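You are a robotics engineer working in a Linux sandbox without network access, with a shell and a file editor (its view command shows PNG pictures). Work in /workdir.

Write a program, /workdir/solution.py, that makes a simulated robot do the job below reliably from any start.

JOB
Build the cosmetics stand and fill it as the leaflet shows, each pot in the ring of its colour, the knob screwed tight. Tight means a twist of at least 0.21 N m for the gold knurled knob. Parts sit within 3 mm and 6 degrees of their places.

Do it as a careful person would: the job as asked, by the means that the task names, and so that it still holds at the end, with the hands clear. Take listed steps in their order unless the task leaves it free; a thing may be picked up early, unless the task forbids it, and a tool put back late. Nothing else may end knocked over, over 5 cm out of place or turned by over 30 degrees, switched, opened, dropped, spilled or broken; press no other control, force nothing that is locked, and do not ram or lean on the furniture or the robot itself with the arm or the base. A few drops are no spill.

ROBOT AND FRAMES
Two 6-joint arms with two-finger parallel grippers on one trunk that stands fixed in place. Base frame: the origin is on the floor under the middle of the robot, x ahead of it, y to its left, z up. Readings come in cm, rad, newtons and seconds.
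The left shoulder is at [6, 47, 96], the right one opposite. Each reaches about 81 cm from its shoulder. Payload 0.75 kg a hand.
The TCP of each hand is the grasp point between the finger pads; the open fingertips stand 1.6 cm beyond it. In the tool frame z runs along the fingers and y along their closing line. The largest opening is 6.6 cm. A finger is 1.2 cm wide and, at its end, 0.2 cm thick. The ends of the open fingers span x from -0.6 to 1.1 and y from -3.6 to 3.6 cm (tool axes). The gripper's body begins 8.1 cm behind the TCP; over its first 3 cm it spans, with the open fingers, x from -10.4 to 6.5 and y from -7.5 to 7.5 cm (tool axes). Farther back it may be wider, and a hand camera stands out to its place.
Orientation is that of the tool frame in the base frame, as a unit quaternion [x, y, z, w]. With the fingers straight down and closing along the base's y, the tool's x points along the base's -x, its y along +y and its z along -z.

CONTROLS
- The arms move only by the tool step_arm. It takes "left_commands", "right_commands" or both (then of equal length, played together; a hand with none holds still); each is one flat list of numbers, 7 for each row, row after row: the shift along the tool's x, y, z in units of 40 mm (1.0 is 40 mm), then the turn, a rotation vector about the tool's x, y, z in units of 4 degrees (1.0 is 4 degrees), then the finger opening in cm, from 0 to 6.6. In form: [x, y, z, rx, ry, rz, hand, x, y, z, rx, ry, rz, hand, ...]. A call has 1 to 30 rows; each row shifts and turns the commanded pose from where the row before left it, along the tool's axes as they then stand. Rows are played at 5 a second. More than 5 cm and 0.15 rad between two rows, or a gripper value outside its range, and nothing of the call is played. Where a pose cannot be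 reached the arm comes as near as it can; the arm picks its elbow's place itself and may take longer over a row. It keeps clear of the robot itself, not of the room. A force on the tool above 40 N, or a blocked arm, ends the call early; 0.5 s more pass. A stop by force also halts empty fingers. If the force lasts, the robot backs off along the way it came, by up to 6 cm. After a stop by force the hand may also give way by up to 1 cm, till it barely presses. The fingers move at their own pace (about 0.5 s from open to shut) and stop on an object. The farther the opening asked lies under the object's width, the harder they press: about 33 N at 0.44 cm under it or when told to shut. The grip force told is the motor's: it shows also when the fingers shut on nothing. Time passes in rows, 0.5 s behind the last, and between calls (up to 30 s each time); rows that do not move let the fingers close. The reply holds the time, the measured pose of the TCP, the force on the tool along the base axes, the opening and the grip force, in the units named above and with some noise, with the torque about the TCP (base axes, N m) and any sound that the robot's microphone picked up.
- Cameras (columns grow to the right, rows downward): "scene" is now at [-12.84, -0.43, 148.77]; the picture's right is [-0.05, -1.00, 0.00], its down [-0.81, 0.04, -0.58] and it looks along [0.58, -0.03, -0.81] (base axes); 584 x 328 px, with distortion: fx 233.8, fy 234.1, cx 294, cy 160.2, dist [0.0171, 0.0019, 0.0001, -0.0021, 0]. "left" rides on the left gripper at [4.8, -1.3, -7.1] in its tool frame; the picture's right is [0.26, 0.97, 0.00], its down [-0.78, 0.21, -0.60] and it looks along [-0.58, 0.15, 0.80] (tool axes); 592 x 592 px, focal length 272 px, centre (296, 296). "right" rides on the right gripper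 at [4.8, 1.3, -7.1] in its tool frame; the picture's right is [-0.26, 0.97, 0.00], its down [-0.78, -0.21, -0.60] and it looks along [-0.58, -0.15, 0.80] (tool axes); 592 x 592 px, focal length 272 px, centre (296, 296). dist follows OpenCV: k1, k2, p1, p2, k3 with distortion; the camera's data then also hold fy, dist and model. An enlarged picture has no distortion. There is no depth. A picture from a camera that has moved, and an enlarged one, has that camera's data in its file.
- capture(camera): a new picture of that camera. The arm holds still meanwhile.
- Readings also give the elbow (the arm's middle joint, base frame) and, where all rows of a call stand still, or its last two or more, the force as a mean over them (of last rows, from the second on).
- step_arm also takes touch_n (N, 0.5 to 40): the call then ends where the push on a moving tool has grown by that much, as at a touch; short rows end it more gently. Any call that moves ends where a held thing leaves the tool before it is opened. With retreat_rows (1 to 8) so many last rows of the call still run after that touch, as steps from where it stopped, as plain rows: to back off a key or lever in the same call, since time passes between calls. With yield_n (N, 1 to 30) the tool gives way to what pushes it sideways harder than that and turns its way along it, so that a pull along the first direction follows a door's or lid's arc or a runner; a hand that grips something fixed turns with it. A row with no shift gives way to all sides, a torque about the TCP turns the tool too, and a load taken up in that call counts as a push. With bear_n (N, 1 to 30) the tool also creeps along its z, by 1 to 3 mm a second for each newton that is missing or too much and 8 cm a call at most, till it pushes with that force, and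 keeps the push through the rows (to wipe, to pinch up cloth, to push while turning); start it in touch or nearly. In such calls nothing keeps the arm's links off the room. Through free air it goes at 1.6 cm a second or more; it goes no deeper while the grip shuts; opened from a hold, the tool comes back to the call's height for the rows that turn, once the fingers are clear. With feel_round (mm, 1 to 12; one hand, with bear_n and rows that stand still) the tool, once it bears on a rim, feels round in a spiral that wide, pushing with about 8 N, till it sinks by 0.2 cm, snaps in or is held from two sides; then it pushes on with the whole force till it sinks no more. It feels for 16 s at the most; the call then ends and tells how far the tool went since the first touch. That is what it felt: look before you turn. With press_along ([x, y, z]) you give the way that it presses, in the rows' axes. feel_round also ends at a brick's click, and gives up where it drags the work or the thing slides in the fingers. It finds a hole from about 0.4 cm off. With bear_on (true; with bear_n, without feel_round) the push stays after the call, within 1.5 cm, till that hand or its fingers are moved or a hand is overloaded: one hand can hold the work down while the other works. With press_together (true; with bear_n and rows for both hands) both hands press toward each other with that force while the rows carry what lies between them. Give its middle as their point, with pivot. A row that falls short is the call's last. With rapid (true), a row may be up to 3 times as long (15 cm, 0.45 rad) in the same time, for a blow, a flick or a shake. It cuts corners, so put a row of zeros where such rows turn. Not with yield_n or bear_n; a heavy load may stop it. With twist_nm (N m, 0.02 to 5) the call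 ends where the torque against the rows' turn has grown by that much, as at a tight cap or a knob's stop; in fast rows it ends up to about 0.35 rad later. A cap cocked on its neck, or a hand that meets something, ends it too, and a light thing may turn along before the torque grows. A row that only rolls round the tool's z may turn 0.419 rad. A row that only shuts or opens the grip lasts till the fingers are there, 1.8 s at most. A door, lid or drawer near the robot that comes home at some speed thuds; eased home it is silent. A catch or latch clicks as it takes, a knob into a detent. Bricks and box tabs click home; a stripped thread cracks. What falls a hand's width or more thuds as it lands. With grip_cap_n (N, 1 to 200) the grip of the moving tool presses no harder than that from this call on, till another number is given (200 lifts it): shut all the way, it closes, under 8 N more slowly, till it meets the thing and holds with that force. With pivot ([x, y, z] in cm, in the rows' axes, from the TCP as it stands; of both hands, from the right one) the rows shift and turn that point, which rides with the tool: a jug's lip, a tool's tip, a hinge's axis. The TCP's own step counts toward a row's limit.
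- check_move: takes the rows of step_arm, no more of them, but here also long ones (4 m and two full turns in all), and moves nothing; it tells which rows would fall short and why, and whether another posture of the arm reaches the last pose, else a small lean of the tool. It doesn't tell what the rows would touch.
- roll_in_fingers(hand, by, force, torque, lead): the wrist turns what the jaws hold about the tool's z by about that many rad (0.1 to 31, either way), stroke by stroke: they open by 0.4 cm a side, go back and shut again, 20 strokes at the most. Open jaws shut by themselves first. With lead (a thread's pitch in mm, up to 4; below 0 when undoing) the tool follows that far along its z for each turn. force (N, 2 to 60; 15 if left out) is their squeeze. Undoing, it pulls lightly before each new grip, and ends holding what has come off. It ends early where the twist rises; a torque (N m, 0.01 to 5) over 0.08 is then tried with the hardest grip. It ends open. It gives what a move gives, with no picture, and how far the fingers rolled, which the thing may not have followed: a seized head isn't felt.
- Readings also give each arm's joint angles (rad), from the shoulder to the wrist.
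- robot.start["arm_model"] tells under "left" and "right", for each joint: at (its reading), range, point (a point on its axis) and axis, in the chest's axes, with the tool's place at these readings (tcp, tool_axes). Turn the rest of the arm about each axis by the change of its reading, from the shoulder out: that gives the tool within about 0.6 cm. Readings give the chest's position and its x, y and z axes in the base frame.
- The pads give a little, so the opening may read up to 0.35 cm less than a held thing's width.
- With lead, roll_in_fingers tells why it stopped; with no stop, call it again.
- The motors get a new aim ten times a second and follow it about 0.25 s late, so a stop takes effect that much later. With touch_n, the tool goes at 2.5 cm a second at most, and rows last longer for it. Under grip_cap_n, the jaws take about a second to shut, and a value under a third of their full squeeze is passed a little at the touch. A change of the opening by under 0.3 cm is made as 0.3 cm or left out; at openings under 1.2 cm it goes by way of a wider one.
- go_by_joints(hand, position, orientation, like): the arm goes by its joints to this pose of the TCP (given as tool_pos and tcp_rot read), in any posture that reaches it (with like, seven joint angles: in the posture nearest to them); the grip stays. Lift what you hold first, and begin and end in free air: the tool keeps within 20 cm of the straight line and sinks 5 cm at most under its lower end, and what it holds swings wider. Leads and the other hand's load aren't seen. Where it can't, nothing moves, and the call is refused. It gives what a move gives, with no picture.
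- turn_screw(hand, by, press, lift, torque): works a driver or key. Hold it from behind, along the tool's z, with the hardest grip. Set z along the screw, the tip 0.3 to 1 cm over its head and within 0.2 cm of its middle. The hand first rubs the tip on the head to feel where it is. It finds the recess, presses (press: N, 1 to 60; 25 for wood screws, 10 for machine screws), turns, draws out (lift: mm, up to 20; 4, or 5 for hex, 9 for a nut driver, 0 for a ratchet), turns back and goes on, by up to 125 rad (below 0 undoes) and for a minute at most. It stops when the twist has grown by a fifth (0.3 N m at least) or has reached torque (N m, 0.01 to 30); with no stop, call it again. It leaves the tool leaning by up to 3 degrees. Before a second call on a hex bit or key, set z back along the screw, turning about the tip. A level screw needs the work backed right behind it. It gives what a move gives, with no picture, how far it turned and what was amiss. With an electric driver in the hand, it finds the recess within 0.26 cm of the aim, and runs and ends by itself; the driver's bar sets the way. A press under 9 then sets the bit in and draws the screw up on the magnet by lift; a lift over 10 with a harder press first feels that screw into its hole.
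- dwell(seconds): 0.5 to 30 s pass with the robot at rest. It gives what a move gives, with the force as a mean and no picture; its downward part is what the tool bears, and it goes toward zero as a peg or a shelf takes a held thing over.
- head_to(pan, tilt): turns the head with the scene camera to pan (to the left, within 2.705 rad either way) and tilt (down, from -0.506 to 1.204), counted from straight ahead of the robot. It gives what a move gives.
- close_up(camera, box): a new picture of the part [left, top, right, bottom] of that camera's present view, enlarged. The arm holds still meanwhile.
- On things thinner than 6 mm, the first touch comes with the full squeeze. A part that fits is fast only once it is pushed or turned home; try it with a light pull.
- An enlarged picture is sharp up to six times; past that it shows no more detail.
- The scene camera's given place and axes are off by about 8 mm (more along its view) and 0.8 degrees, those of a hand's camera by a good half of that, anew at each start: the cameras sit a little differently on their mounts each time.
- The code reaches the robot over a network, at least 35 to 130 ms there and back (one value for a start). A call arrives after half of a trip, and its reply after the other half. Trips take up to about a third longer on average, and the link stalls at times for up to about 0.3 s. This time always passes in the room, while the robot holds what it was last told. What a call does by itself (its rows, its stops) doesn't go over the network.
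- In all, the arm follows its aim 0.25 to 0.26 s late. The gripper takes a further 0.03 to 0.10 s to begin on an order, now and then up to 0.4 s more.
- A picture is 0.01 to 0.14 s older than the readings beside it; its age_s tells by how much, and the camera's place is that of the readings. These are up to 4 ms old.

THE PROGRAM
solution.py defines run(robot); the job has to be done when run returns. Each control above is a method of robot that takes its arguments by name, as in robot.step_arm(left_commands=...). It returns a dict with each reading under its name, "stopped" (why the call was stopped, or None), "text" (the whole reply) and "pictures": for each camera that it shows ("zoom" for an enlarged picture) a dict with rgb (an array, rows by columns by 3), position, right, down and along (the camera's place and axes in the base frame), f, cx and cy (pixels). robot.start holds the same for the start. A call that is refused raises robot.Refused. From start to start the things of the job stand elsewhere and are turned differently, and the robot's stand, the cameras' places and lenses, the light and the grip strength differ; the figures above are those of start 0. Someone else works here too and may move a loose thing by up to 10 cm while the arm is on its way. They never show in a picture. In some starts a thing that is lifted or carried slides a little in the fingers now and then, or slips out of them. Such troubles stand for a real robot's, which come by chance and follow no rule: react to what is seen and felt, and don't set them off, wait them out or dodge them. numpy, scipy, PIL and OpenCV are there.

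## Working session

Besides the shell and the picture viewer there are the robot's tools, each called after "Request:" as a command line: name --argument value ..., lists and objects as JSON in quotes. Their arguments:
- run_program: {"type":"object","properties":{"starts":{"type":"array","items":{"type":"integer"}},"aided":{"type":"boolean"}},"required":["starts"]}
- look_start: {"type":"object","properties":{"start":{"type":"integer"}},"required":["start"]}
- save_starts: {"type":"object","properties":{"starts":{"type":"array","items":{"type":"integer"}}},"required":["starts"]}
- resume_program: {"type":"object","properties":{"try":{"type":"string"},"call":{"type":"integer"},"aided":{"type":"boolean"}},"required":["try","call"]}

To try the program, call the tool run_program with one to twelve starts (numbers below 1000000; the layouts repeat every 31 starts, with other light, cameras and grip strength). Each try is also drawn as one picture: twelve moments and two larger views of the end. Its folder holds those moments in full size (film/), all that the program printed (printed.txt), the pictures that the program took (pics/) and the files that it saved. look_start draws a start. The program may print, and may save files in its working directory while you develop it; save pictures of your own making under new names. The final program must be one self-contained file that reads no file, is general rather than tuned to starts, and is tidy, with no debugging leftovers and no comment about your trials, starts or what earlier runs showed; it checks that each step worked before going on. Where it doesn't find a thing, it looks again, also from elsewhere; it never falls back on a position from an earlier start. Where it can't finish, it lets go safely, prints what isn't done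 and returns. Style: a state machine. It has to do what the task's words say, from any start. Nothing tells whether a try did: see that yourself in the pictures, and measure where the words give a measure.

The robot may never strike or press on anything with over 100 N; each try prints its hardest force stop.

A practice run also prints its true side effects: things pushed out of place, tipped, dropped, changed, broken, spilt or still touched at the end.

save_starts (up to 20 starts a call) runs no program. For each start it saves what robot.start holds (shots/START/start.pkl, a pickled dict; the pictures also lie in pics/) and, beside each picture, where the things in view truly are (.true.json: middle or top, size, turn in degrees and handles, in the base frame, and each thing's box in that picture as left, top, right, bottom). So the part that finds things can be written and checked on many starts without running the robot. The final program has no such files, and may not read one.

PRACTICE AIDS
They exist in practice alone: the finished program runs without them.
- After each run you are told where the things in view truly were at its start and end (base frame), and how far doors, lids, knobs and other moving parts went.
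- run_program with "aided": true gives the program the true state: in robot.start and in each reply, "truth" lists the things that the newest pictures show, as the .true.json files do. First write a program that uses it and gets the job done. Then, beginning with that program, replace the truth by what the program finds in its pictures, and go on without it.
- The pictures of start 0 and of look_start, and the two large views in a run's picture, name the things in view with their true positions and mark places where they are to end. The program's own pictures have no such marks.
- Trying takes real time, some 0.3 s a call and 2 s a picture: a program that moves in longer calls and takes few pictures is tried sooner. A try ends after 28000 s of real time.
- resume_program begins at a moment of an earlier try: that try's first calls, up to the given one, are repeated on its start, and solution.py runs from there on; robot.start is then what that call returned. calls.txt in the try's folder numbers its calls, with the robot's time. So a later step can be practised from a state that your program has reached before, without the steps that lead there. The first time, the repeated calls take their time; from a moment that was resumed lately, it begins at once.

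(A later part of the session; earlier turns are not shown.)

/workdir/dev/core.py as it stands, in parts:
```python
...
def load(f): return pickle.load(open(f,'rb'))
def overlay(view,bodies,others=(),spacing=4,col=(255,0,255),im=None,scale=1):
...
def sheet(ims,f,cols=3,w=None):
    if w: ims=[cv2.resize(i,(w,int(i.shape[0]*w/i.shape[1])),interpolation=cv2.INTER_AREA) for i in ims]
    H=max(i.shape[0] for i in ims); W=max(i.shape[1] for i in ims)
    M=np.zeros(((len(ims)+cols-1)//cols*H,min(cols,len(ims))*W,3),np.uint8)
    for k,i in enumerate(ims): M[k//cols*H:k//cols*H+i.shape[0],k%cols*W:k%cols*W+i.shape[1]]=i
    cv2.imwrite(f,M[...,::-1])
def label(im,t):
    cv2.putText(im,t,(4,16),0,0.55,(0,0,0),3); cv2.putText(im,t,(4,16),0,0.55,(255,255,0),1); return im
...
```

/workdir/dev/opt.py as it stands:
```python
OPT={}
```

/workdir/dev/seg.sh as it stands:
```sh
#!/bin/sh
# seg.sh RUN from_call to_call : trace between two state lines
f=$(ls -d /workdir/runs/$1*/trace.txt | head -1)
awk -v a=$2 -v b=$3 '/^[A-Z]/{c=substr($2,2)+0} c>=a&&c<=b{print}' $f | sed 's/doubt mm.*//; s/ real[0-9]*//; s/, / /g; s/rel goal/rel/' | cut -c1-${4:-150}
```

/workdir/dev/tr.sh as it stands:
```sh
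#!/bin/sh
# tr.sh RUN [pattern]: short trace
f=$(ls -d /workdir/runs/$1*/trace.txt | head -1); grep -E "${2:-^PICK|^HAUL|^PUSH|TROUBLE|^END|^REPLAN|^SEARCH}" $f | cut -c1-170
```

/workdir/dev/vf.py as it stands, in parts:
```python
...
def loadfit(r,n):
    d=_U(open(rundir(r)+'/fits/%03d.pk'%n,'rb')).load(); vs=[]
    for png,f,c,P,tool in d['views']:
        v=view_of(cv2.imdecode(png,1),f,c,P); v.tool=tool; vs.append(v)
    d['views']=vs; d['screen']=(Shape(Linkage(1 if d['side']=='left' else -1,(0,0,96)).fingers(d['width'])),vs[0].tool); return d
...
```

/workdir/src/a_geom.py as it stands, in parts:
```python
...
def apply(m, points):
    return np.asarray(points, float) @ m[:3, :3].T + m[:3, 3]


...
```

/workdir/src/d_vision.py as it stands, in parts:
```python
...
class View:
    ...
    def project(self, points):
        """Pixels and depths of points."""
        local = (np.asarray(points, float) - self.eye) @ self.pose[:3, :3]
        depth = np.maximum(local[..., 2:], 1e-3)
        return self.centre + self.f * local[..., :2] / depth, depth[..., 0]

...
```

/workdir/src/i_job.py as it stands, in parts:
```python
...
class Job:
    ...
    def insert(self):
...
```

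```bash
cd /workdir; sh dev/tr.sh 037_start3 | head -40; sh dev/seg.sh 037_start3 422 526 150 | grep -v "fit.* column\|grip"
```

```text
HAUL c70 t100 real85 HAUL l30 to (37,1) +0
PICK c94 t133 real117 column r57 cost 2.5 from [23.2, 4.2, 75.0] lean 0
PICK c148 t205 real207 yellow pot l30 cost 1.0 from [51.0, 4.5, 75.0] lean 0
PICK c180 t244 real251 green pot r30 cost 1.8 from [47.0, -29.6, 75.0] lean 0
PICK c224 t306 real316 purple pot r30 cost 1.9 from [21.7, -20.2, 75.0] lean 0
HAUL c253 t344 real365 HAUL l30 to (37,-0) -60
PICK c283 t391 real432 blue pot r30 cost 2.5 from [38.8, -37.9, 74.0] lean 0
PICK c319 t443 real486 divider r40 cost 2.0 from [44.6, -10.0, 75.0] lean 0
PICK c356 t489 real550 divider r40 cost 2.2 from [44.3, -14.0, 75.0] lean 0
HAUL c397 t536 real621 HAUL l30 to (38,1) +75
PICK c422 t573 real673 divider r40 cost 2.3 from [44.3, -18.0, 75.0] lean 0
  TROUBLE the divider sticks on its way down
REPLAN c478 t638 real779 
  TROUBLE the divider sticks on its way down
REPLAN c526 t694 real874 
PICK c542 t710 real902 divider r32 cost 2.4 from [44.3, -18.0, 74.7] lean 0
PICK c587 t761 real986 ASIDE lipstick r35 cost 1.2 from [33.4, -21.3, 75.0] lean 0
HAUL c614 t799 real1027 HAUL l30 to (38,0) +60
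PICK c643 t839 real1088 divider r32 cost 2.9 from [44.3, -21.9, 75.0] lean 0
  TROUBLE the stand is not where it was
REPLAN c666 t870 real1127 
  TROUBLE the stand is not where it was
REPLAN c679 t887 real1153 
PICK c696 t908 real1190 divider r40 cost 4.8 from [44.2, -22.0, 74.8] lean 0
  TROUBLE the stand is not where it was
REPLAN c719 t938 real1226 
PICK c735 t958 real1253 divider r40 cost 6.8 from [44.4, -22.0, 74.8] lean 0
  TROUBLE the stand is not where it was
REPLAN c759 t990 real1290 
PICK c776 t1010 real1324 divider r32 cost 6.9 from [44.8, -22.0, 74.9] lean 0
  TROUBLE the stand is not where it was
REPLAN c799 t1040 real1361 
PICK c815 t1060 real1394 divider r40 cost 8.8 from [44.9, -22.0, 74.8] lean 0
  TROUBLE the stand is not where it was
REPLAN c838 t1091 real1433 
PICK c854 t1112 real1468 divider r32 cost 8.9 from [44.9, -22.0, 74.8] lean 0
  TROUBLE the stand is not where it was
REPLAN c877 t1142 real1503 
PICK c895 t1164 real1545 divider r40 cost 10.9 from [44.7, -22.0, 74.7] lean 1
  TROUBLE the stand is not where it was
CHOOSE c422 t573 
PICK c422 t573 divider r40 cost 2.3 from [44.3 -18.0 75.0] lean 0
   fit095 divider m0.78 n231 moved [0.04 -0.04 -0.05] [-0.0 0.2 0.1] 
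   settle True rounds 2 miss [-0.07 -0.02 -0.12] [-0.1 -0.1 -0.2]
   glide c427 [1.7 0.0 -2.13] got [1.62 0.01 -2.21] F [-5.0 -7.0 4.0] w 1.99 
   glide c428 [0.46 -0.01 -0.38] got [0.39 -0.02 -0.45] F [-6.0 -6.0 5.0] w 1.99 
   glide c429 [0.27 0.01 -0.16] got [0.33 -0.04 -0.08] F [-5.0 -5.0 5.0] w 1.99 
   glide c431 [0.0 0.0 4.6] got [-0.22 -0.09 3.34] F [1.0 -1.0 -8.0] w 0.31 rel [8.22 -19.12 2.3] [-0.9 1.1 -9.6]
   glide c432 [0.0 0.0 1.26] got [0.02 0.01 1.29] F [1.0 0.0 -9.0] w 0.31 rel [8.24 -19.11 3.59] [-0.9 1.1 -9.6]
CARRY c432 t588 
INSERT c433 t591 
   fit096 divider m0.84 n337 moved [0.2 -0.03 -0.15] [0.3 -2.2 0.3] 
   fit097 foot m0.64 n3410 moved [-0.05 0.01 0.05] [-0.6 0.0 0.7] 
   settle True rounds 2 miss [-0.06 -0.01 -0.01] [-0.0 0.2 -0.3]
   fit099 divider m0.82 n345 moved [0.01 0.0 -0.01] [-0.0 0.0 0.1] 
   fit100 foot m0.72 n3502 moved [0.02 -0.0 0.0] [0.1 -0.1 -0.1] 
   settle False rounds 6 miss [0.06 -0.03 0.01] [0.1 -0.4 -0.1]
   fit102 divider m0.83 n343 moved [0.01 0.0 -0.01] [-0.0 0.1 0.0] 
   fit103 foot m0.74 n3504 moved [0.04 -0.03 -0.0] [0.0 -0.1 -0.1] 
   settle False rounds 6 miss [-0.08 -0.07 -0.01] [-0.0 0.1 0.1]
   fit105 divider m0.85 n343 moved [0.0 -0.0 -0.01] [0.0 0.0 -0.0] 
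   fit106 foot m0.76 n3477 moved [0.0 -0.0 -0.03] [0.1 -0.1 -0.0] 
   glide c456 [0.0 0.0 -1.29] got [-0.05 -0.13 -1.22] F [0.0 2.0 4.0] w 0.31 rel [-0.08 -0.08 6.42] [-0.0 0.0 0.0]
   fit108 divider m0.84 n341 moved [0.02 -0.0 -0.02] [-0.0 0.2 -0.0] 
   fit109 foot m0.76 n3419 moved [-0.0 -0.01 0.0] [0.1 -0.0 -0.1] 
   glide c459 [0.14 0.05 -3.0] got [0.05 0.06 -2.94] F [0.0 2.0 4.0] w 0.31 rel [-0.04 -0.01 3.41] [-0.1 0.2 0.3]
   glide c460 [0.1 0.02 -1.97] got [-0.01 -0.03 -1.97] F [1.0 3.0 3.0] w 0.31 rel [-0.07 -0.02 1.44] [-0.2 0.2 0.4]
   glide c461 [0.0 0.0 -1.0] got [0.08 0.09 -0.58] F [-1.0 -1.0 8.0] w 0.31 rel [0.07 0.08 0.87] [0.1 -0.1 0.4]
   glide c462 [0.0 0.0 -0.43] got [0.26 0.01 -0.2] F [-0.0 -1.0 9.0] w 0.31 rel [0.34 0.06 0.68] [0.3 -0.4 0.4]
   glide c463 [0.0 0.0 -0.24] got [0.05 0.01 -0.07] F [0.0 -2.0 12.0] w 0.31 rel [0.41 0.07 0.62] [0.4 -0.6 0.4]
   glide c464 [0.0 0.0 -0.18] got [0.01 0.01 -0.01] F [-2.0 -4.0 14.0] w 0.31 rel [0.44 0.08 0.61] [0.4 -0.7 0.3]
   glide c465 [0.0 0.0 -0.17] got [0.0 0.02 0.0] F [-2.0 -6.0 17.0] w 0.31 rel [0.44 0.1 0.61] [0.4 -0.7 0.3]
   fit111 divider m0.85 n290 moved [-0.15 0.01 -0.03] [-1.7 1.0 0.5] 
   fit112 foot m0.74 n2805 moved [0.04 0.01 -0.01] [0.2 0.3 -0.2] 
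   glide c468 [0.0 0.0 -0.57] got [0.03 0.05 0.04] F [-6.0 -9.0 23.0] w 0.31 rel [0.28 0.09 0.57] [-1.2 -0.2 0.4]
  TROUBLE the divider sticks on its way down
RECOVER c468 t630 
   glide c471 [-0.28 -0.26 9.3] got [-0.68 -0.91 5.71] F [0.0 1.0 -8.0] w 0.31 rel [-0.77 -0.89 6.2] [-3.7 2.2 0.5]
SURVEY c471 t635 
REPLAN c478 t638 
CARRY c478 t638 
INSERT c479 t643 
   fit114 divider m0.78 n353 moved [-0.03 0.02 0.07] [0.4 1.4 0.5] 
   fit115 foot m0.66 n3128 moved [0.03 0.05 0.02] [0.1 -0.1 -0.0] 
   settle False rounds 6 miss [-0.12 -0.06 0.05] [0.3 -0.1 -0.0]
   fit117 divider m0.79 n354 moved [-0.01 0.01 0.02] [-0.0 0.3 0.1] 
   fit118 foot m0.72 n3426 moved [0.0 -0.01 -0.0] [-0.0 -0.1 0.0] 
   settle False rounds 6 miss [-0.14 0.06 0.04] [-0.0 -0.6 -0.1]
   fit120 divider m0.75 n353 moved [-0.0 -0.01 0.0] [0.0 0.2 -0.1] 
   fit121 foot m0.72 n3459 moved [0.0 0.01 0.01] [0.0 -0.1 0.0] 
   settle False rounds 6 miss [-0.13 0.04 -0.07] [0.3 -0.1 0.1]
   fit123 divider m0.77 n353 moved [-0.0 -0.0 -0.0] [0.0 0.0 -0.0] 
   fit124 foot m0.73 n3426 moved [-0.01 -0.02 -0.02] [0.0 -0.1 -0.0] 
   glide c506 [0.0 0.0 -1.26] got [-0.03 -0.05 -1.19] F [0.0 1.0 4.0] w 0.31 rel [0.03 -0.07 6.42] [-0.0 0.3 0.1]
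   fit126 divider m0.78 n345 moved [0.01 -0.0 -0.01] [0.0 0.1 -0.0] 
   fit127 foot m0.75 n3410 moved [0.01 0.03 0.01] [-0.1 0.0 0.0] 
   glide c509 [0.06 0.05 -3.0] got [0.02 0.04 -2.89] F [-0.0 2.0 4.0] w 0.31 rel [0.05 -0.02 3.47] [-0.0 0.2 0.4]
   glide c510 [0.05 0.03 -2.03] got [-0.02 0.02 -1.99] F [1.0 3.0 4.0] w 0.31 rel [0.01 0.02 1.48] [0.1 0.2 0.5]
   glide c511 [0.0 0.0 -1.04] got [0.09 0.08 -0.76] F [-1.0 -2.0 9.0] w 0.31 rel [0.14 0.09 0.73] [-0.0 -0.1 1.0]
   glide c512 [0.0 0.0 -0.29] got [0.1 0.02 -0.08] F [-1.0 -4.0 10.0] w 0.31 rel [0.27 0.11 0.66] [0.1 -0.4 0.8]
   glide c513 [0.0 0.0 -0.22] got [0.01 0.03 -0.01] F [-2.0 -5.0 13.0] w 0.31 rel [0.29 0.13 0.65] [0.1 -0.5 0.8]
   fit129 divider m0.84 n296 moved [-0.08 0.01 -0.03] [-1.0 0.9 0.6] 
   fit130 foot m0.71 n2836 moved [-0.0 -0.0 -0.0] [0.1 0.3 -0.0] 
   glide c516 [0.0 0.0 -0.59] got [0.02 0.07 0.03] F [-5.0 -9.0 18.0] w 0.31 rel [0.26 0.14 0.58] [-0.9 -0.2 1.1]
  TROUBLE the divider sticks on its way down
RECOVER c516 t686 
   glide c519 [-0.23 -0.28 9.76] got [-0.57 -0.73 6.57] F [-0.0 0.0 -7.0] w 0.31 rel [-0.61 -0.63 7.08] [-2.6 1.9 0.7]
SURVEY c519 t691 
REPLAN c526 t694 
CARRY c526 t694 
```

```bash
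cd /workdir; python3 dev/vf.py 037_start3 108 111 112; cp v/a.png v/b.png; python3 dev/vf.py 037_start2 20 22 24
```

```text
(no output)
```

View /workdir/v/b.png

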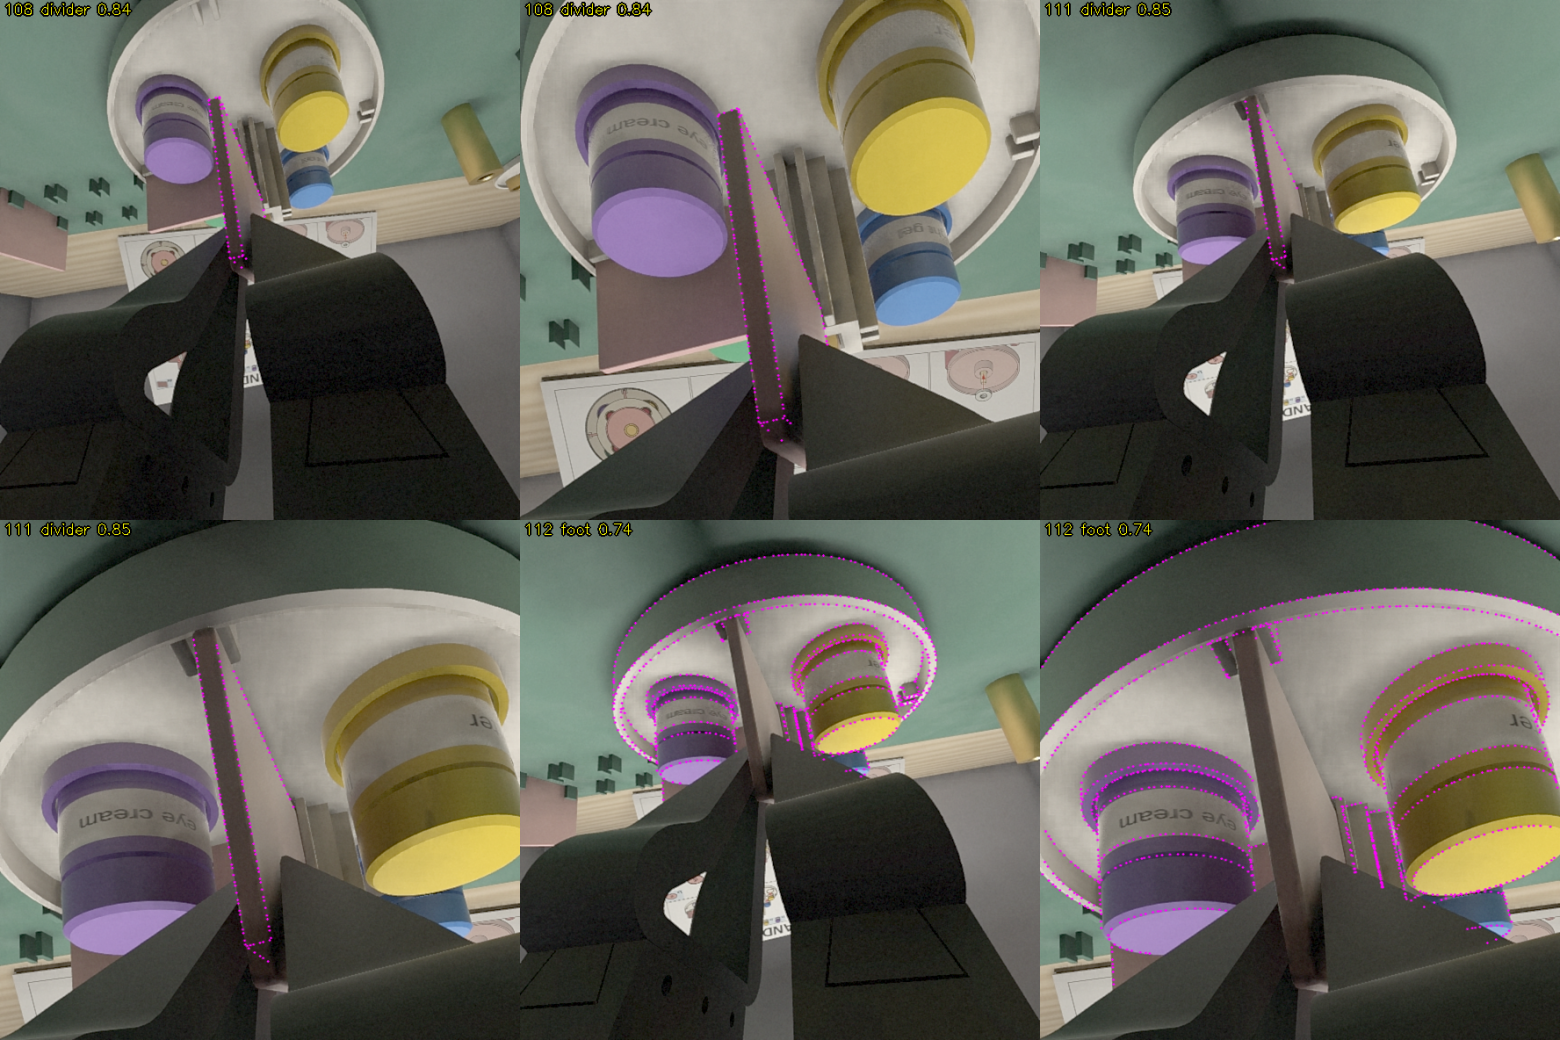

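View /workdir/v/a.png

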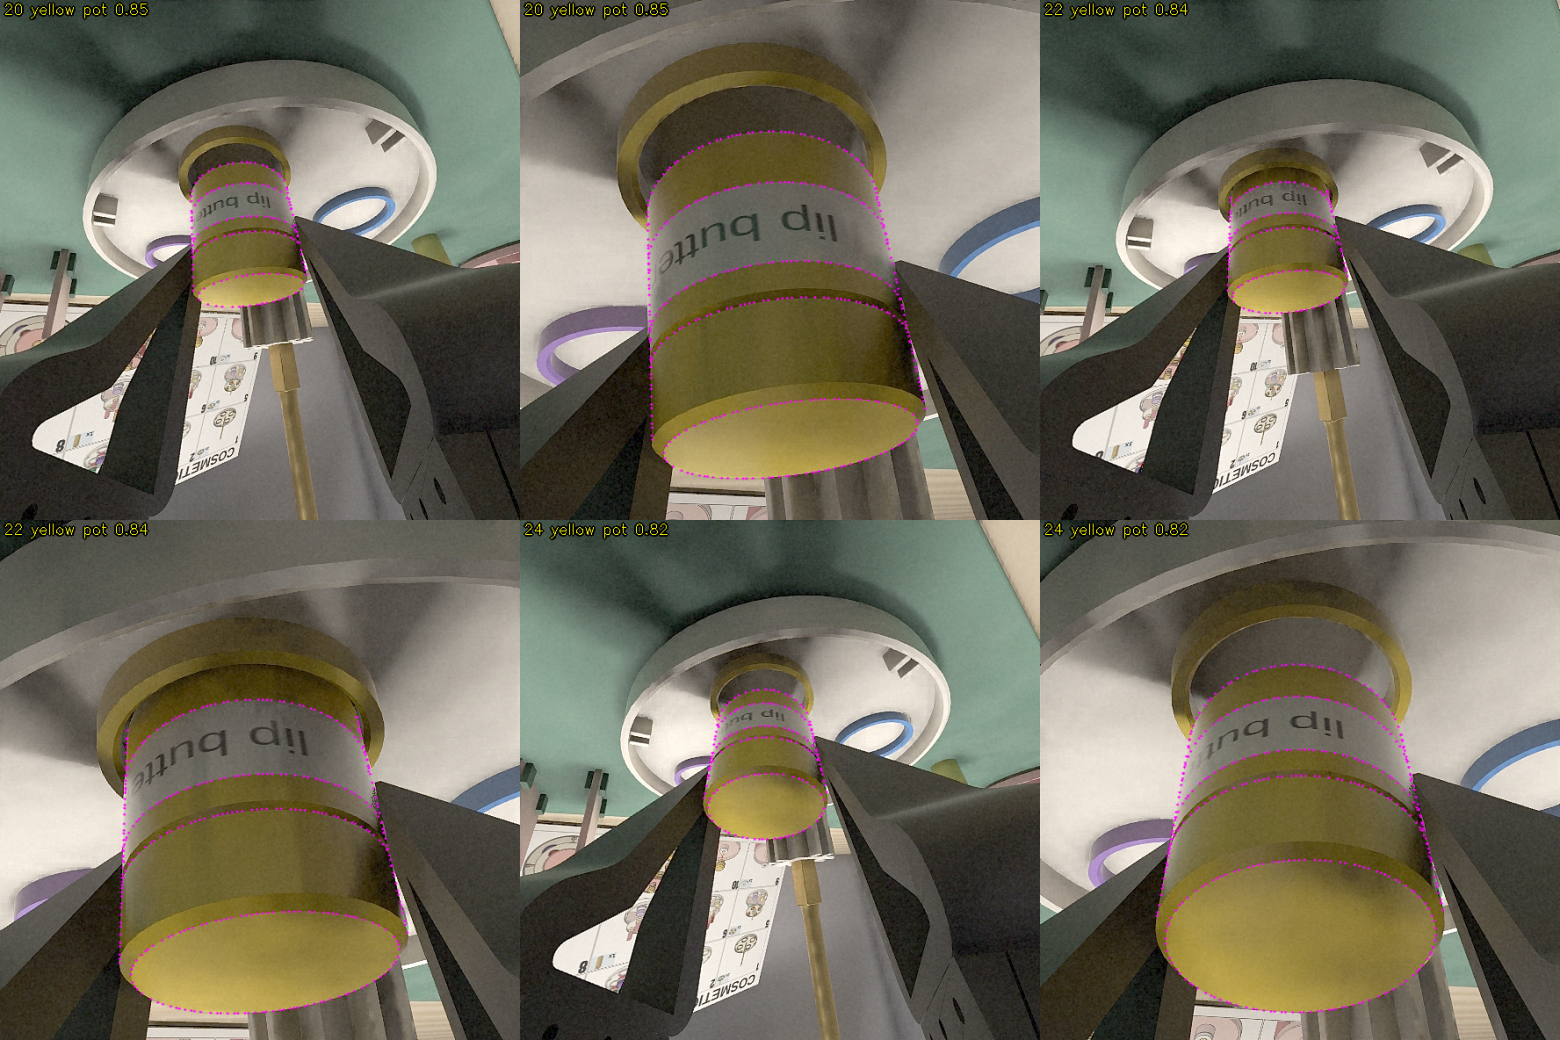

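```bash
cd /workdir; cat dev/dims.py | head -70; grep -h "fit.* divider" runs/037_start[134]/trace.txt | awk '{print $1}' | wc -l; for s in 1 3 4; do grep -A1 "^INSERT" runs/037_start$s/trace.txt | grep divider | cut -c1-110; done; python3 -c "
import json;d=json.load(open('shots/0/pics/000_scene.true.json'))
for t in d['things']: print(t['name'],t['size'])" 2>/dev/null | sort | uniq
```

```text
from vf import *
def fitdims(make,p0,data,root,sig=0.1,iters=(4,2.5,1.5,1,1),free=None):
    """data: list of (views,others,guess). Gauss-Newton on shape parameters via edge point motion."""
    p=np.array(p0,float); poses=[g for _,_,g in data]; n=len(p); k=root.shape[1]
    for width in iters:
        rows=[];rhs=[];ws=[]
        sh=make(*p); dsh=[make(*(p+0.004*np.eye(n)[i])) for i in range(n)]
        for j,(views,others,g) in enumerate(data):
            for v in views:
                P=poses[j]; pts,tan=visible_edges(v,[(sh,P)],others,4)
                if not len(pts): continue
                pix,nor,mot=image_motion(v,pts,tan,P[:3,3]); o,w=v.crossings(pix,nor,int(2*width+2))
                pull=w/(1+(o/width)**2)**2; b=pull.argmax(1); ii=np.arange(len(b))
                J=np.zeros((len(pts),n+k*len(data))); Jp=(mot*nor[...,None]).sum(1); J[:,n+k*j:n+k*j+k]=Jp@root
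                eye=apply(inverse(P),v.eye); loc=apply(inverse(P),pts); tl=tan@P[:3,:3]
                from scipy.spatial import cKDTree
                for i in range(n):
                    E=dsh[i].edges(eye); _,ix=cKDTree(np.c_[E[:,:3],0.2*np.abs(E[:,3:])]).query(np.c_[loc,0.2*np.abs(tl)]); d=E[ix,:3]-loc; t=(E[ix,3:]+tl)/2; t/=np.linalg.norm(t,axis=1,keepdims=True)+1e-9
                    d-=t*(d*t).sum(1,keepdims=True); J[:,i]=(Jp[:,:3]*(d@P[:3,:3].T)).sum(1)/0.004*sig
                rows.append(J); rhs.append(o[ii,b]); ws.append(pull[ii,b]/(2.5*width)**2)
        J=np.concatenate(rows); r=np.concatenate(rhs); w=np.concatenate(ws)
        z0=np.r_[(p-p0)/sig,np.concatenate([np.linalg.lstsq(root,step_between(g,P,g[:3,3]),rcond=None)[0] for (_,_,g),P in zip(data,poses)])]
        A=J.T@(J*w[:,None])+np.eye(J.shape[1]); dz=np.linalg.solve(A,J.T@(w*r)-z0)
        p=p+dz[:n]*sig; poses=[nudged(P,root@dz[n+k*j:n+k*j+k],P[:3,3]) for j,P in enumerate(poses)]
    print('p',p.round(3),'sd',(np.sqrt(np.diag(np.linalg.inv(A)))[:n]*sig).round(3))
    return p,poses
142
   fit072 divider m0.74 n345 moved [0.15, 0.06, -0.03] [-0.5, 0.8, -0.0] doubt mm [0.57, 0.13, 0.6]
   fit091 divider m0.73 n366 moved [0.11, -0.16, -0.27] [-2.6, -1.6, 0.4] doubt mm [0.12, 0.63, 0.83]
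   fit112 divider m0.81 n348 moved [0.04, -0.01, -0.08] [-0.4, 0.9, 0.1] doubt mm [0.58, 0.29, 0.75]
   fit141 divider m0.68 n348 moved [0.17, -0.01, -0.03] [-0.5, -1.3, 0.8] doubt mm [0.6, 0.28, 0.67]
   fit062 divider m0.82 n341 moved [-0.01, 0.11, 0.04] [0.1, 0.5, -0.4] doubt mm [0.13, 0.63, 0.71]
   fit078 divider m0.75 n333 moved [0.12, 0.03, 0.04] [0.2, -0.1, 0.2] doubt mm [0.69, 0.14, 0.76]
   fit096 divider m0.84 n337 moved [0.2, -0.03, -0.15] [0.3, -2.2, 0.3] doubt mm [0.73, 0.14, 0.79]
   fit114 divider m0.78 n353 moved [-0.03, 0.02, 0.07] [0.4, 1.4, 0.5] doubt mm [0.79, 0.19, 0.97]
   fit135 divider m0.83 n327 moved [-0.05, -0.07, 0.13] [0.2, 0.7, -0.1] doubt mm [0.79, 0.2, 1.01]
   fit159 divider m0.81 n320 moved [0.09, -0.09, -0.08] [0.6, 0.3, -0.1] doubt mm [0.63, 0.52, 1.01]
   fit161 divider m0.76 n319 moved [0.02, -0.02, -0.04] [0.1, 0.2, -0.1] doubt mm [0.65, 0.55, 1.07]
   fit166 divider m0.69 n357 moved [-0.16, -0.0, 0.09] [0.7, 0.7, -0.1] doubt mm [0.52, 0.43, 0.76]
   fit171 divider m0.82 n344 moved [-0.0, -0.07, -0.02] [-0.2, -0.7, 0.1] doubt mm [0.56, 0.43, 0.78]
   fit176 divider m0.77 n324 moved [-0.04, -0.06, 0.02] [0.8, 0.6, -0.0] doubt mm [0.63, 0.54, 1.04]
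   fit181 divider m0.83 n348 moved [-0.07, -0.04, 0.16] [1.0, 1.5, -0.5] doubt mm [0.49, 0.43, 0.74]
   fit186 divider m0.80 n327 moved [-0.03, -0.06, 0.08] [1.0, 1.7, -0.2] doubt mm [0.63, 0.57, 1.06]
   fit191 divider m0.75 n357 moved [-0.31, 0.01, 0.02] [-0.1, -0.6, 0.4] doubt mm [0.54, 0.42, 0.77]
   fit196 divider m0.79 n327 moved [-0.0, -0.08, 0.06] [1.2, 1.8, -0.1] doubt mm [0.59, 0.51, 0.97]
   fit201 divider m0.79 n357 moved [-0.22, -0.0, -0.06] [-0.4, -0.7, 0.2] doubt mm [0.56, 0.44, 0.8]
   fit206 divider m0.80 n324 moved [0.0, -0.06, 0.06] [0.9, 1.9, -0.2] doubt mm [0.6, 0.54, 1.02]
   fit065 divider m0.86 n339 moved [-0.13, 0.29, -0.01] [-0.2, 0.4, -0.2] doubt mm [0.17, 0.55, 0.65]
   fit090 divider m0.86 n346 moved [0.04, 0.02, 0.03] [0.2, -0.6, -0.1] doubt mm [0.58, 0.17, 0.65]
   fit108 divider m0.85 n348 moved [0.18, 0.02, 0.03] [-0.2, 1.6, 0.4] doubt mm [0.55, 0.1, 0.63]
   fit126 divider m0.83 n346 moved [0.18, -0.12, -0.07] [1.2, 1.0, -0.2] doubt mm [0.55, 0.32, 0.76]
cream lipstick tray [14.4, 14.4, 2.6]
cream stand foot [19.1, 19.1, 20.6]
gold spacer [2.2, 2.1, 6.6]
grooved cream column [4.0, 4.0, 7.0]
pink divider [7.6, 0.4, 6.0]
red lipstick [2.0, 2.0, 7.2]
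small blue pot [4.0, 4.0, 4.2]
small green pot [4.0, 4.0, 4.2]
small purple pot [4.0, 4.0, 4.2]
small yellow pot [4.0, 4.0, 4.2]
```

```bash
cd /workdir; cat > dev/q2.py <<'E'
import sys; sys.path.insert(0,'/workdir/dev')
from vf import *
ims=[]
for r,n in (('037_start1',72),('037_start1',91),('037_start1',112),('037_start3',62),('037_start3',96),('037_start3',108),('037_start4',65),('037_start4',90)):
    d=loadfit(r,n); v=d['views'][-1]
    c=v.project(apply(d['pose'],[(-3.8,0,6),(3.8,0,6)]))[0]; dep=v.project(apply(d['pose'],[(-3.8,0,6),(3.8,0,6)]))[1]; c=c[dep.argmin()]
    im=(255*(v.rgb/255.)**.45).astype(np.uint8); im=cv2.resize(im,None,fx=3,fy=3,interpolation=cv2.INTER_CUBIC)
    im=overlay(v,[(s,d['pose']@m) for s,m in d['bodies']],d['others']+[d['screen']],4,im=im,scale=3)
    im=cv2.getRectSubPix(im,(390,480),(float(c[0]*3),float(c[1]*3)))
    ims.append(label(im,'%s %d'%(r[-1],n)))
sheet(ims,'/workdir/v/a.png',4)
E
python3 dev/q2.py
```

```text
(no output)
```

View /workdir/v/a.png

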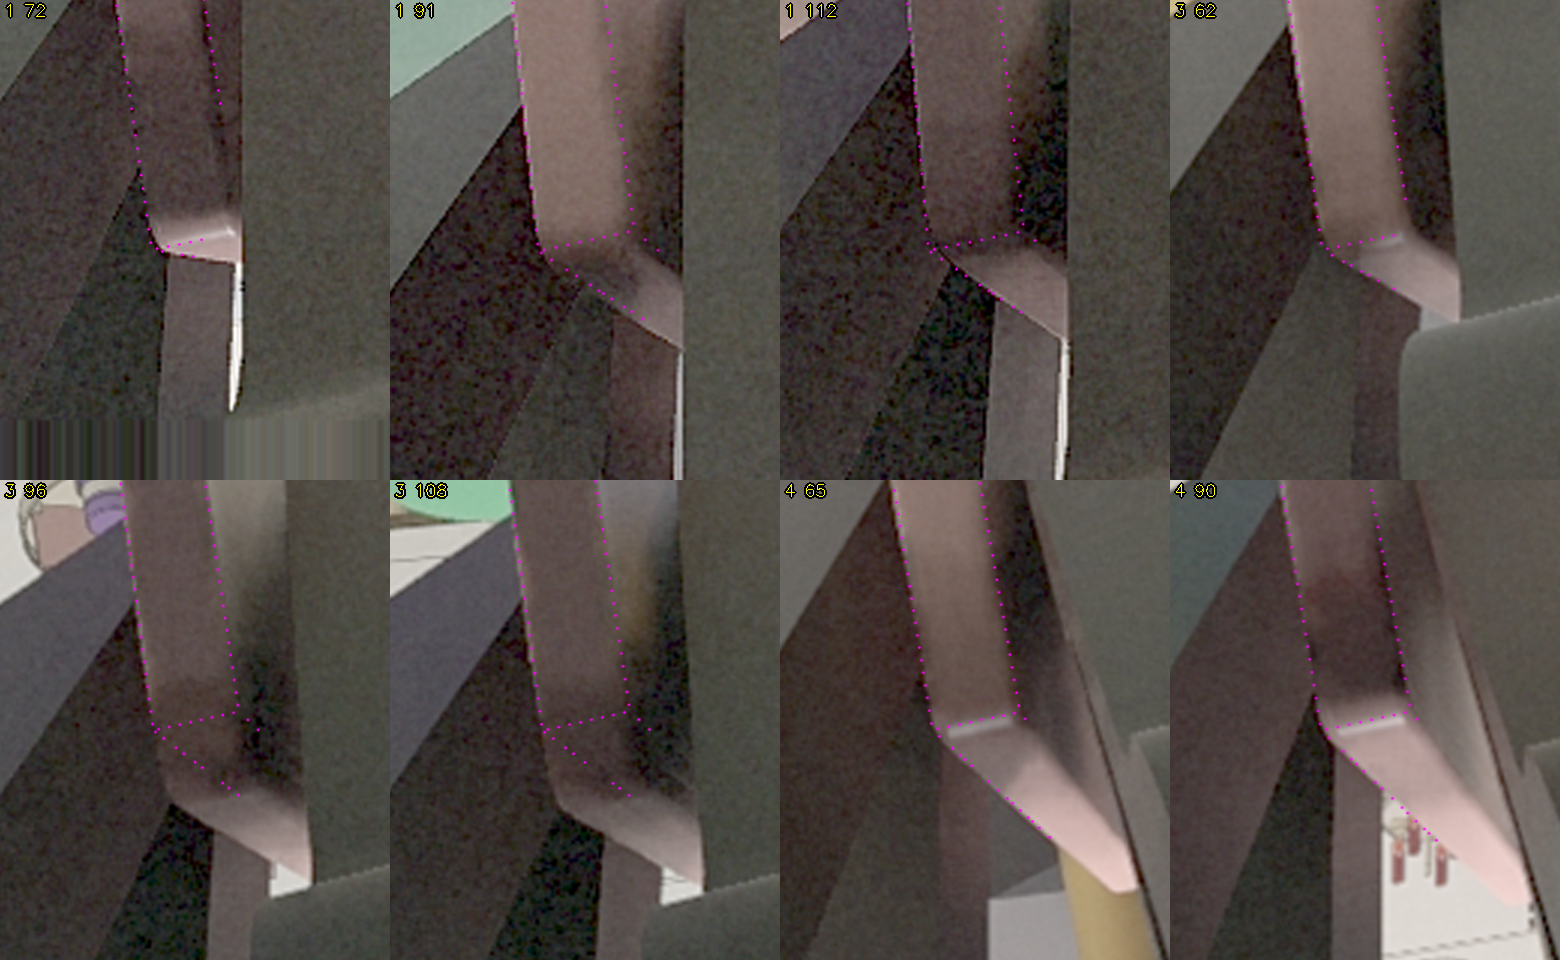

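```bash
cd /workdir; cat runs/016_start0/printed.txt | cut -c1-140 | head -40; tail -30 runs/016_start0/solution.py | head -5; cat dev/e3.py | head -40; grep -n "grip" runs/015_start0/trace.txt | tail
```

```text
{'time': 225.2, 'right_gripper_width': 3.91, 'right_grip_force': 4.0, 'stopped': None}
{'time': 226.8, 'right_gripper_width': 3.91, 'right_grip_force': 3.8, 'stopped': None}
{'time': 227.7, 'right_gripper_width': 3.91, 'right_grip_force': 3.7, 'stopped': None}
{'time': 229.3, 'right_gripper_width': 3.91, 'right_grip_force': 3.8, 'stopped': None}
dict_keys(['stopped', 'text', 'taken', 'pictures'])
{'position': array([ 43.42, -32.42,  82.29]), 'right': array([-0.5302,  0.8399,  0.1154]), 'down': array([0.4167, 0.1396, 0.8983]), 'along':
taken
{'time': 231.1, 'right_gripper_width': 5.61, 'right_grip_force': 0.2, 'stopped': None}
time: 232.1
left_tool_pos: [23.62, 39.42, 109.43]
left_tcp_rot: [-0.001, 1.0, 0.012, 0.006]
left_wrist_force: [1.7, -1.1, 1.2]
left_wrist_torque: [-0.03, -0.07, -0.03]
left_gripper_width: 5.55
left_grip_force: 0.0
left_joint angles: [0.433, -0.545, 0.0, 1.96, -0.028, 1.726, 0.429]
left_elbow: [-3.5, 51.39, 124.7]
right_tool_pos: [47.04, -30.33, 84.54]
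right_tcp_rot: [-0.375, 0.893, 0.094, 0.23]
right_wrist_force: [8.9, 3.2, -5.5]
right_wrist_torque: [0.02, -0.25, -0.14]
right_gripper_width: 5.61
right_grip_force: 0.1
right_joint angles: [0.281, 0.288, 0.0, 2.059, 0.613, 0.415, -1.033]
right_elbow: [19.69, -43.09, 123.11]
right joints allow a turn about the tool's z of: [4.014, -1.92]
chest position: [-0.01, -0.0, 96.0]
chest axes: [[1.0, 0.0, 0.0], [0.0, 1.0, 0.0], [0.0, 0.0, 1.0]]
head pan, tilt: [0.002, 0.901]
            raise Trouble(f"the {thing.kind.name} is not where it was left")
        thing.pose = fit.pose
        if self.move.onto_stand:
            found = thing.kind.turned_like(inverse(world.foot.pose) @ fit.pose, seat)
            distance, angle = apart(seat, found)
from ed import *
between('e_arm.py','    def sweep(','    def glide(','''    def travel(self, postures):
        """Goes through these postures, with all joints moving evenly between them."""
        aims, here = [], self.read.posture(self.aim)
        for q in postures:
            there = q - self.offsets - self.SAG
            aims += self.paced(lambda share: self.read.tool(here + share * (there - here)), 4.4, 0.13)
            here = there
        self.play(aims)
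        if norm(self.pose[:3, 3] - self.tool(postures[-1])[:3, 3]) > 4:
            self.aim = self.read_pose
            raise Trouble(f"the {self.side} arm fell short")

''')
between('e_arm.py','    def heave(','    def settle(','''    def draw(self, move, step=1.0):
        """Shifts the tool by at least about this much, however far its command lies the other way."""
        way, goal = unit(move), self.pose[:3, 3] + move
        for _ in range(5):
            short = (goal - self.pose[:3, 3]) @ way
            if short > 0.3:
                self.glide(way * (short + 0.6 * self.SLACK), step=step)

    def steer(self, target, step):
        """Moves and turns the tool in a straight line to a pose."""
        start = self.pose
        self.play(self.paced(lambda share: self.aim_for(blend(start, target, share)), step, 0.04 * step))

''')
between('e_arm.py','    def lift(','    def feel(','')
between('e_arm.py','    BAND = ','    SLACK = ','')
sub('i_job.py','arm.heave(shift(z=arm.pose[2, 3] - low) @ move.put.place @ inverse(self.hold))','arm.steer(shift(z=arm.pose[2, 3] - low) @ move.put.place @ inverse(self.hold), step=0.8)')
sub('i_job.py','arm.lift(1.6, step=0.7)','arm.draw(UP * move.pick.rise, step=0.7)')
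sub('i_job.py','self.arm.lift(top + 1.2 - self.height(), step=0.7)','self.arm.draw(UP * (top + 1.2 - self.height()), step=0.7)')
sub('i_job.py','    HAUL = auto()\n','    HAUL = auto()\n    PUSH = auto()\n')
sub('i_job.py','''        return State.HAUL if self.thing is self.world.foot else State.PICK
''','''        if self.thing is not self.world.foot:
            return State.PICK
        return State.PUSH if self.move.pick.grip in PUSHES else State.HAUL
''')
between('i_job.py','    def grasp(','        hold = inverse(arm.pose) @ visit.place','''    def reach(self, visit):
11:   grip 0.0 -> 3.88 32.8 tool moved [-0.01, -0.02, -0.15]
39:   grip 5.58 -> 5.58 0.0 tool moved [0.0, -0.0, -0.01]
50:   grip 0.0 -> 3.88 32.4 tool moved [0.01, -0.03, -0.0]
63:   grip 5.6 -> 5.55 0.0 tool moved [0.01, -0.01, -0.0]
74:   grip 0.0 -> 3.13 31.9 tool moved [0.01, 0.13, 0.03]
```

```bash
cd /workdir; tail -14 runs/016_start0/calls.txt | cut -c1-200; sed -n 60,80p runs/015_start0/trace.txt | cut -c1-170; grep -n "cap" runs/016_start0/solution.py; ls runs/015_start0/film
```

```text
149 212.9 s close_up
150 216.9 s step_arm
151 217.0 s close_up
152 218.6 s step_arm
153 220.1 s step_arm
154 221.9 s step_arm
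155 222.7 s step_arm
156 225.2 s step_arm
157 226.8 s dwell
158 227.7 s step_arm
159 229.3 s dwell
160 229.4 s capture
161 231.1 s step_arm
162 232.1 s step_arm
   fit019 yellow pot m0.85 n619 moved [0.03, 0.0, 0.04] [-0.1, 0.1, 0.0] doubt mm [0.07, 0.05, 0.07]
   fit020 foot m0.83 n2051 moved [-0.0, 0.03, -0.0] [0.0, 0.0, 0.0] doubt mm [0.05, 0.04, 0.07]
RELEASE c138 t203 real216 
   grip 5.6 -> 5.55 0.0 tool moved [0.01, -0.01, -0.0]
   glide c140 [-2.49, 2.46, 6.76] got [-2.56, 2.42, 5.27] F [10.0, -10.0, -6.0] w 5.55 
   fit021 foot m0.85 n2388 moved [-0.02, -0.04, -0.03] [0.0, 0.0, 0.0] doubt mm [0.07, 0.06, 0.07]
   fit022 yellow pot m0.83 n612 moved [0.0, -0.08, 0.02] [0.0, 0.0, -0.0] doubt mm [0.1, 0.07, 0.12]
SURVEY c142 t208 real223 
CHOOSE c149 t212 real228 
PICK c149 t212 real228 purple pot r30 cost 0.9 from [50.8, -28.8, 75.0] lean 0
   fit023 purple pot m0.84 n435 moved [-0.06, 0.09, 0.04] [-0.0, -0.2, 0.0] doubt mm [0.13, 0.11, 0.19]
   settle True rounds 2 miss [-0.08, 0.05, -0.02] [0.1, 0.2, 0.0]
   glide c154 [1.05, 1.0, -2.66] got [0.57, 0.74, -3.06] F [-8.0, -3.0, 5.0] w 5.58 
   glide c155 [0.65, 0.44, -0.03] got [0.8, 0.41, -0.02] F [-7.0, -3.0, 4.0] w 5.58 
   grip 0.0 -> 3.13 31.9 tool moved [0.01, 0.13, 0.03]
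  TROUBLE the purple pot is not well in the hand
RECOVER c156 t224 real236 
END c156 t224 real236
877:            view = View(self.robot.capture(camera=self.side)["pictures"][self.side])
1001:        self.whole = View(robot.capture(camera="scene")["pictures"]["scene"])
2035:    for cap in (3,5):
2036:        show(robot.step_arm(right_commands=[0,0,0,0,0,0,0],grip_cap_n=cap)); show(robot.dwell(seconds=1))
2037:    r=robot.capture(camera='right'); print(r.keys()); print({k:v for k,v in r['pictures']['right'].items() if k!='rgb'}); print(r['text'][:900])
00_0s.png
01_10s.png
02_35s.png
03_49s.png
04_77s.png
05_89s.png
06_114s.png
07_132s.png
08_158s.png
09_180s.png
10_212s.png
11_224s.png
```

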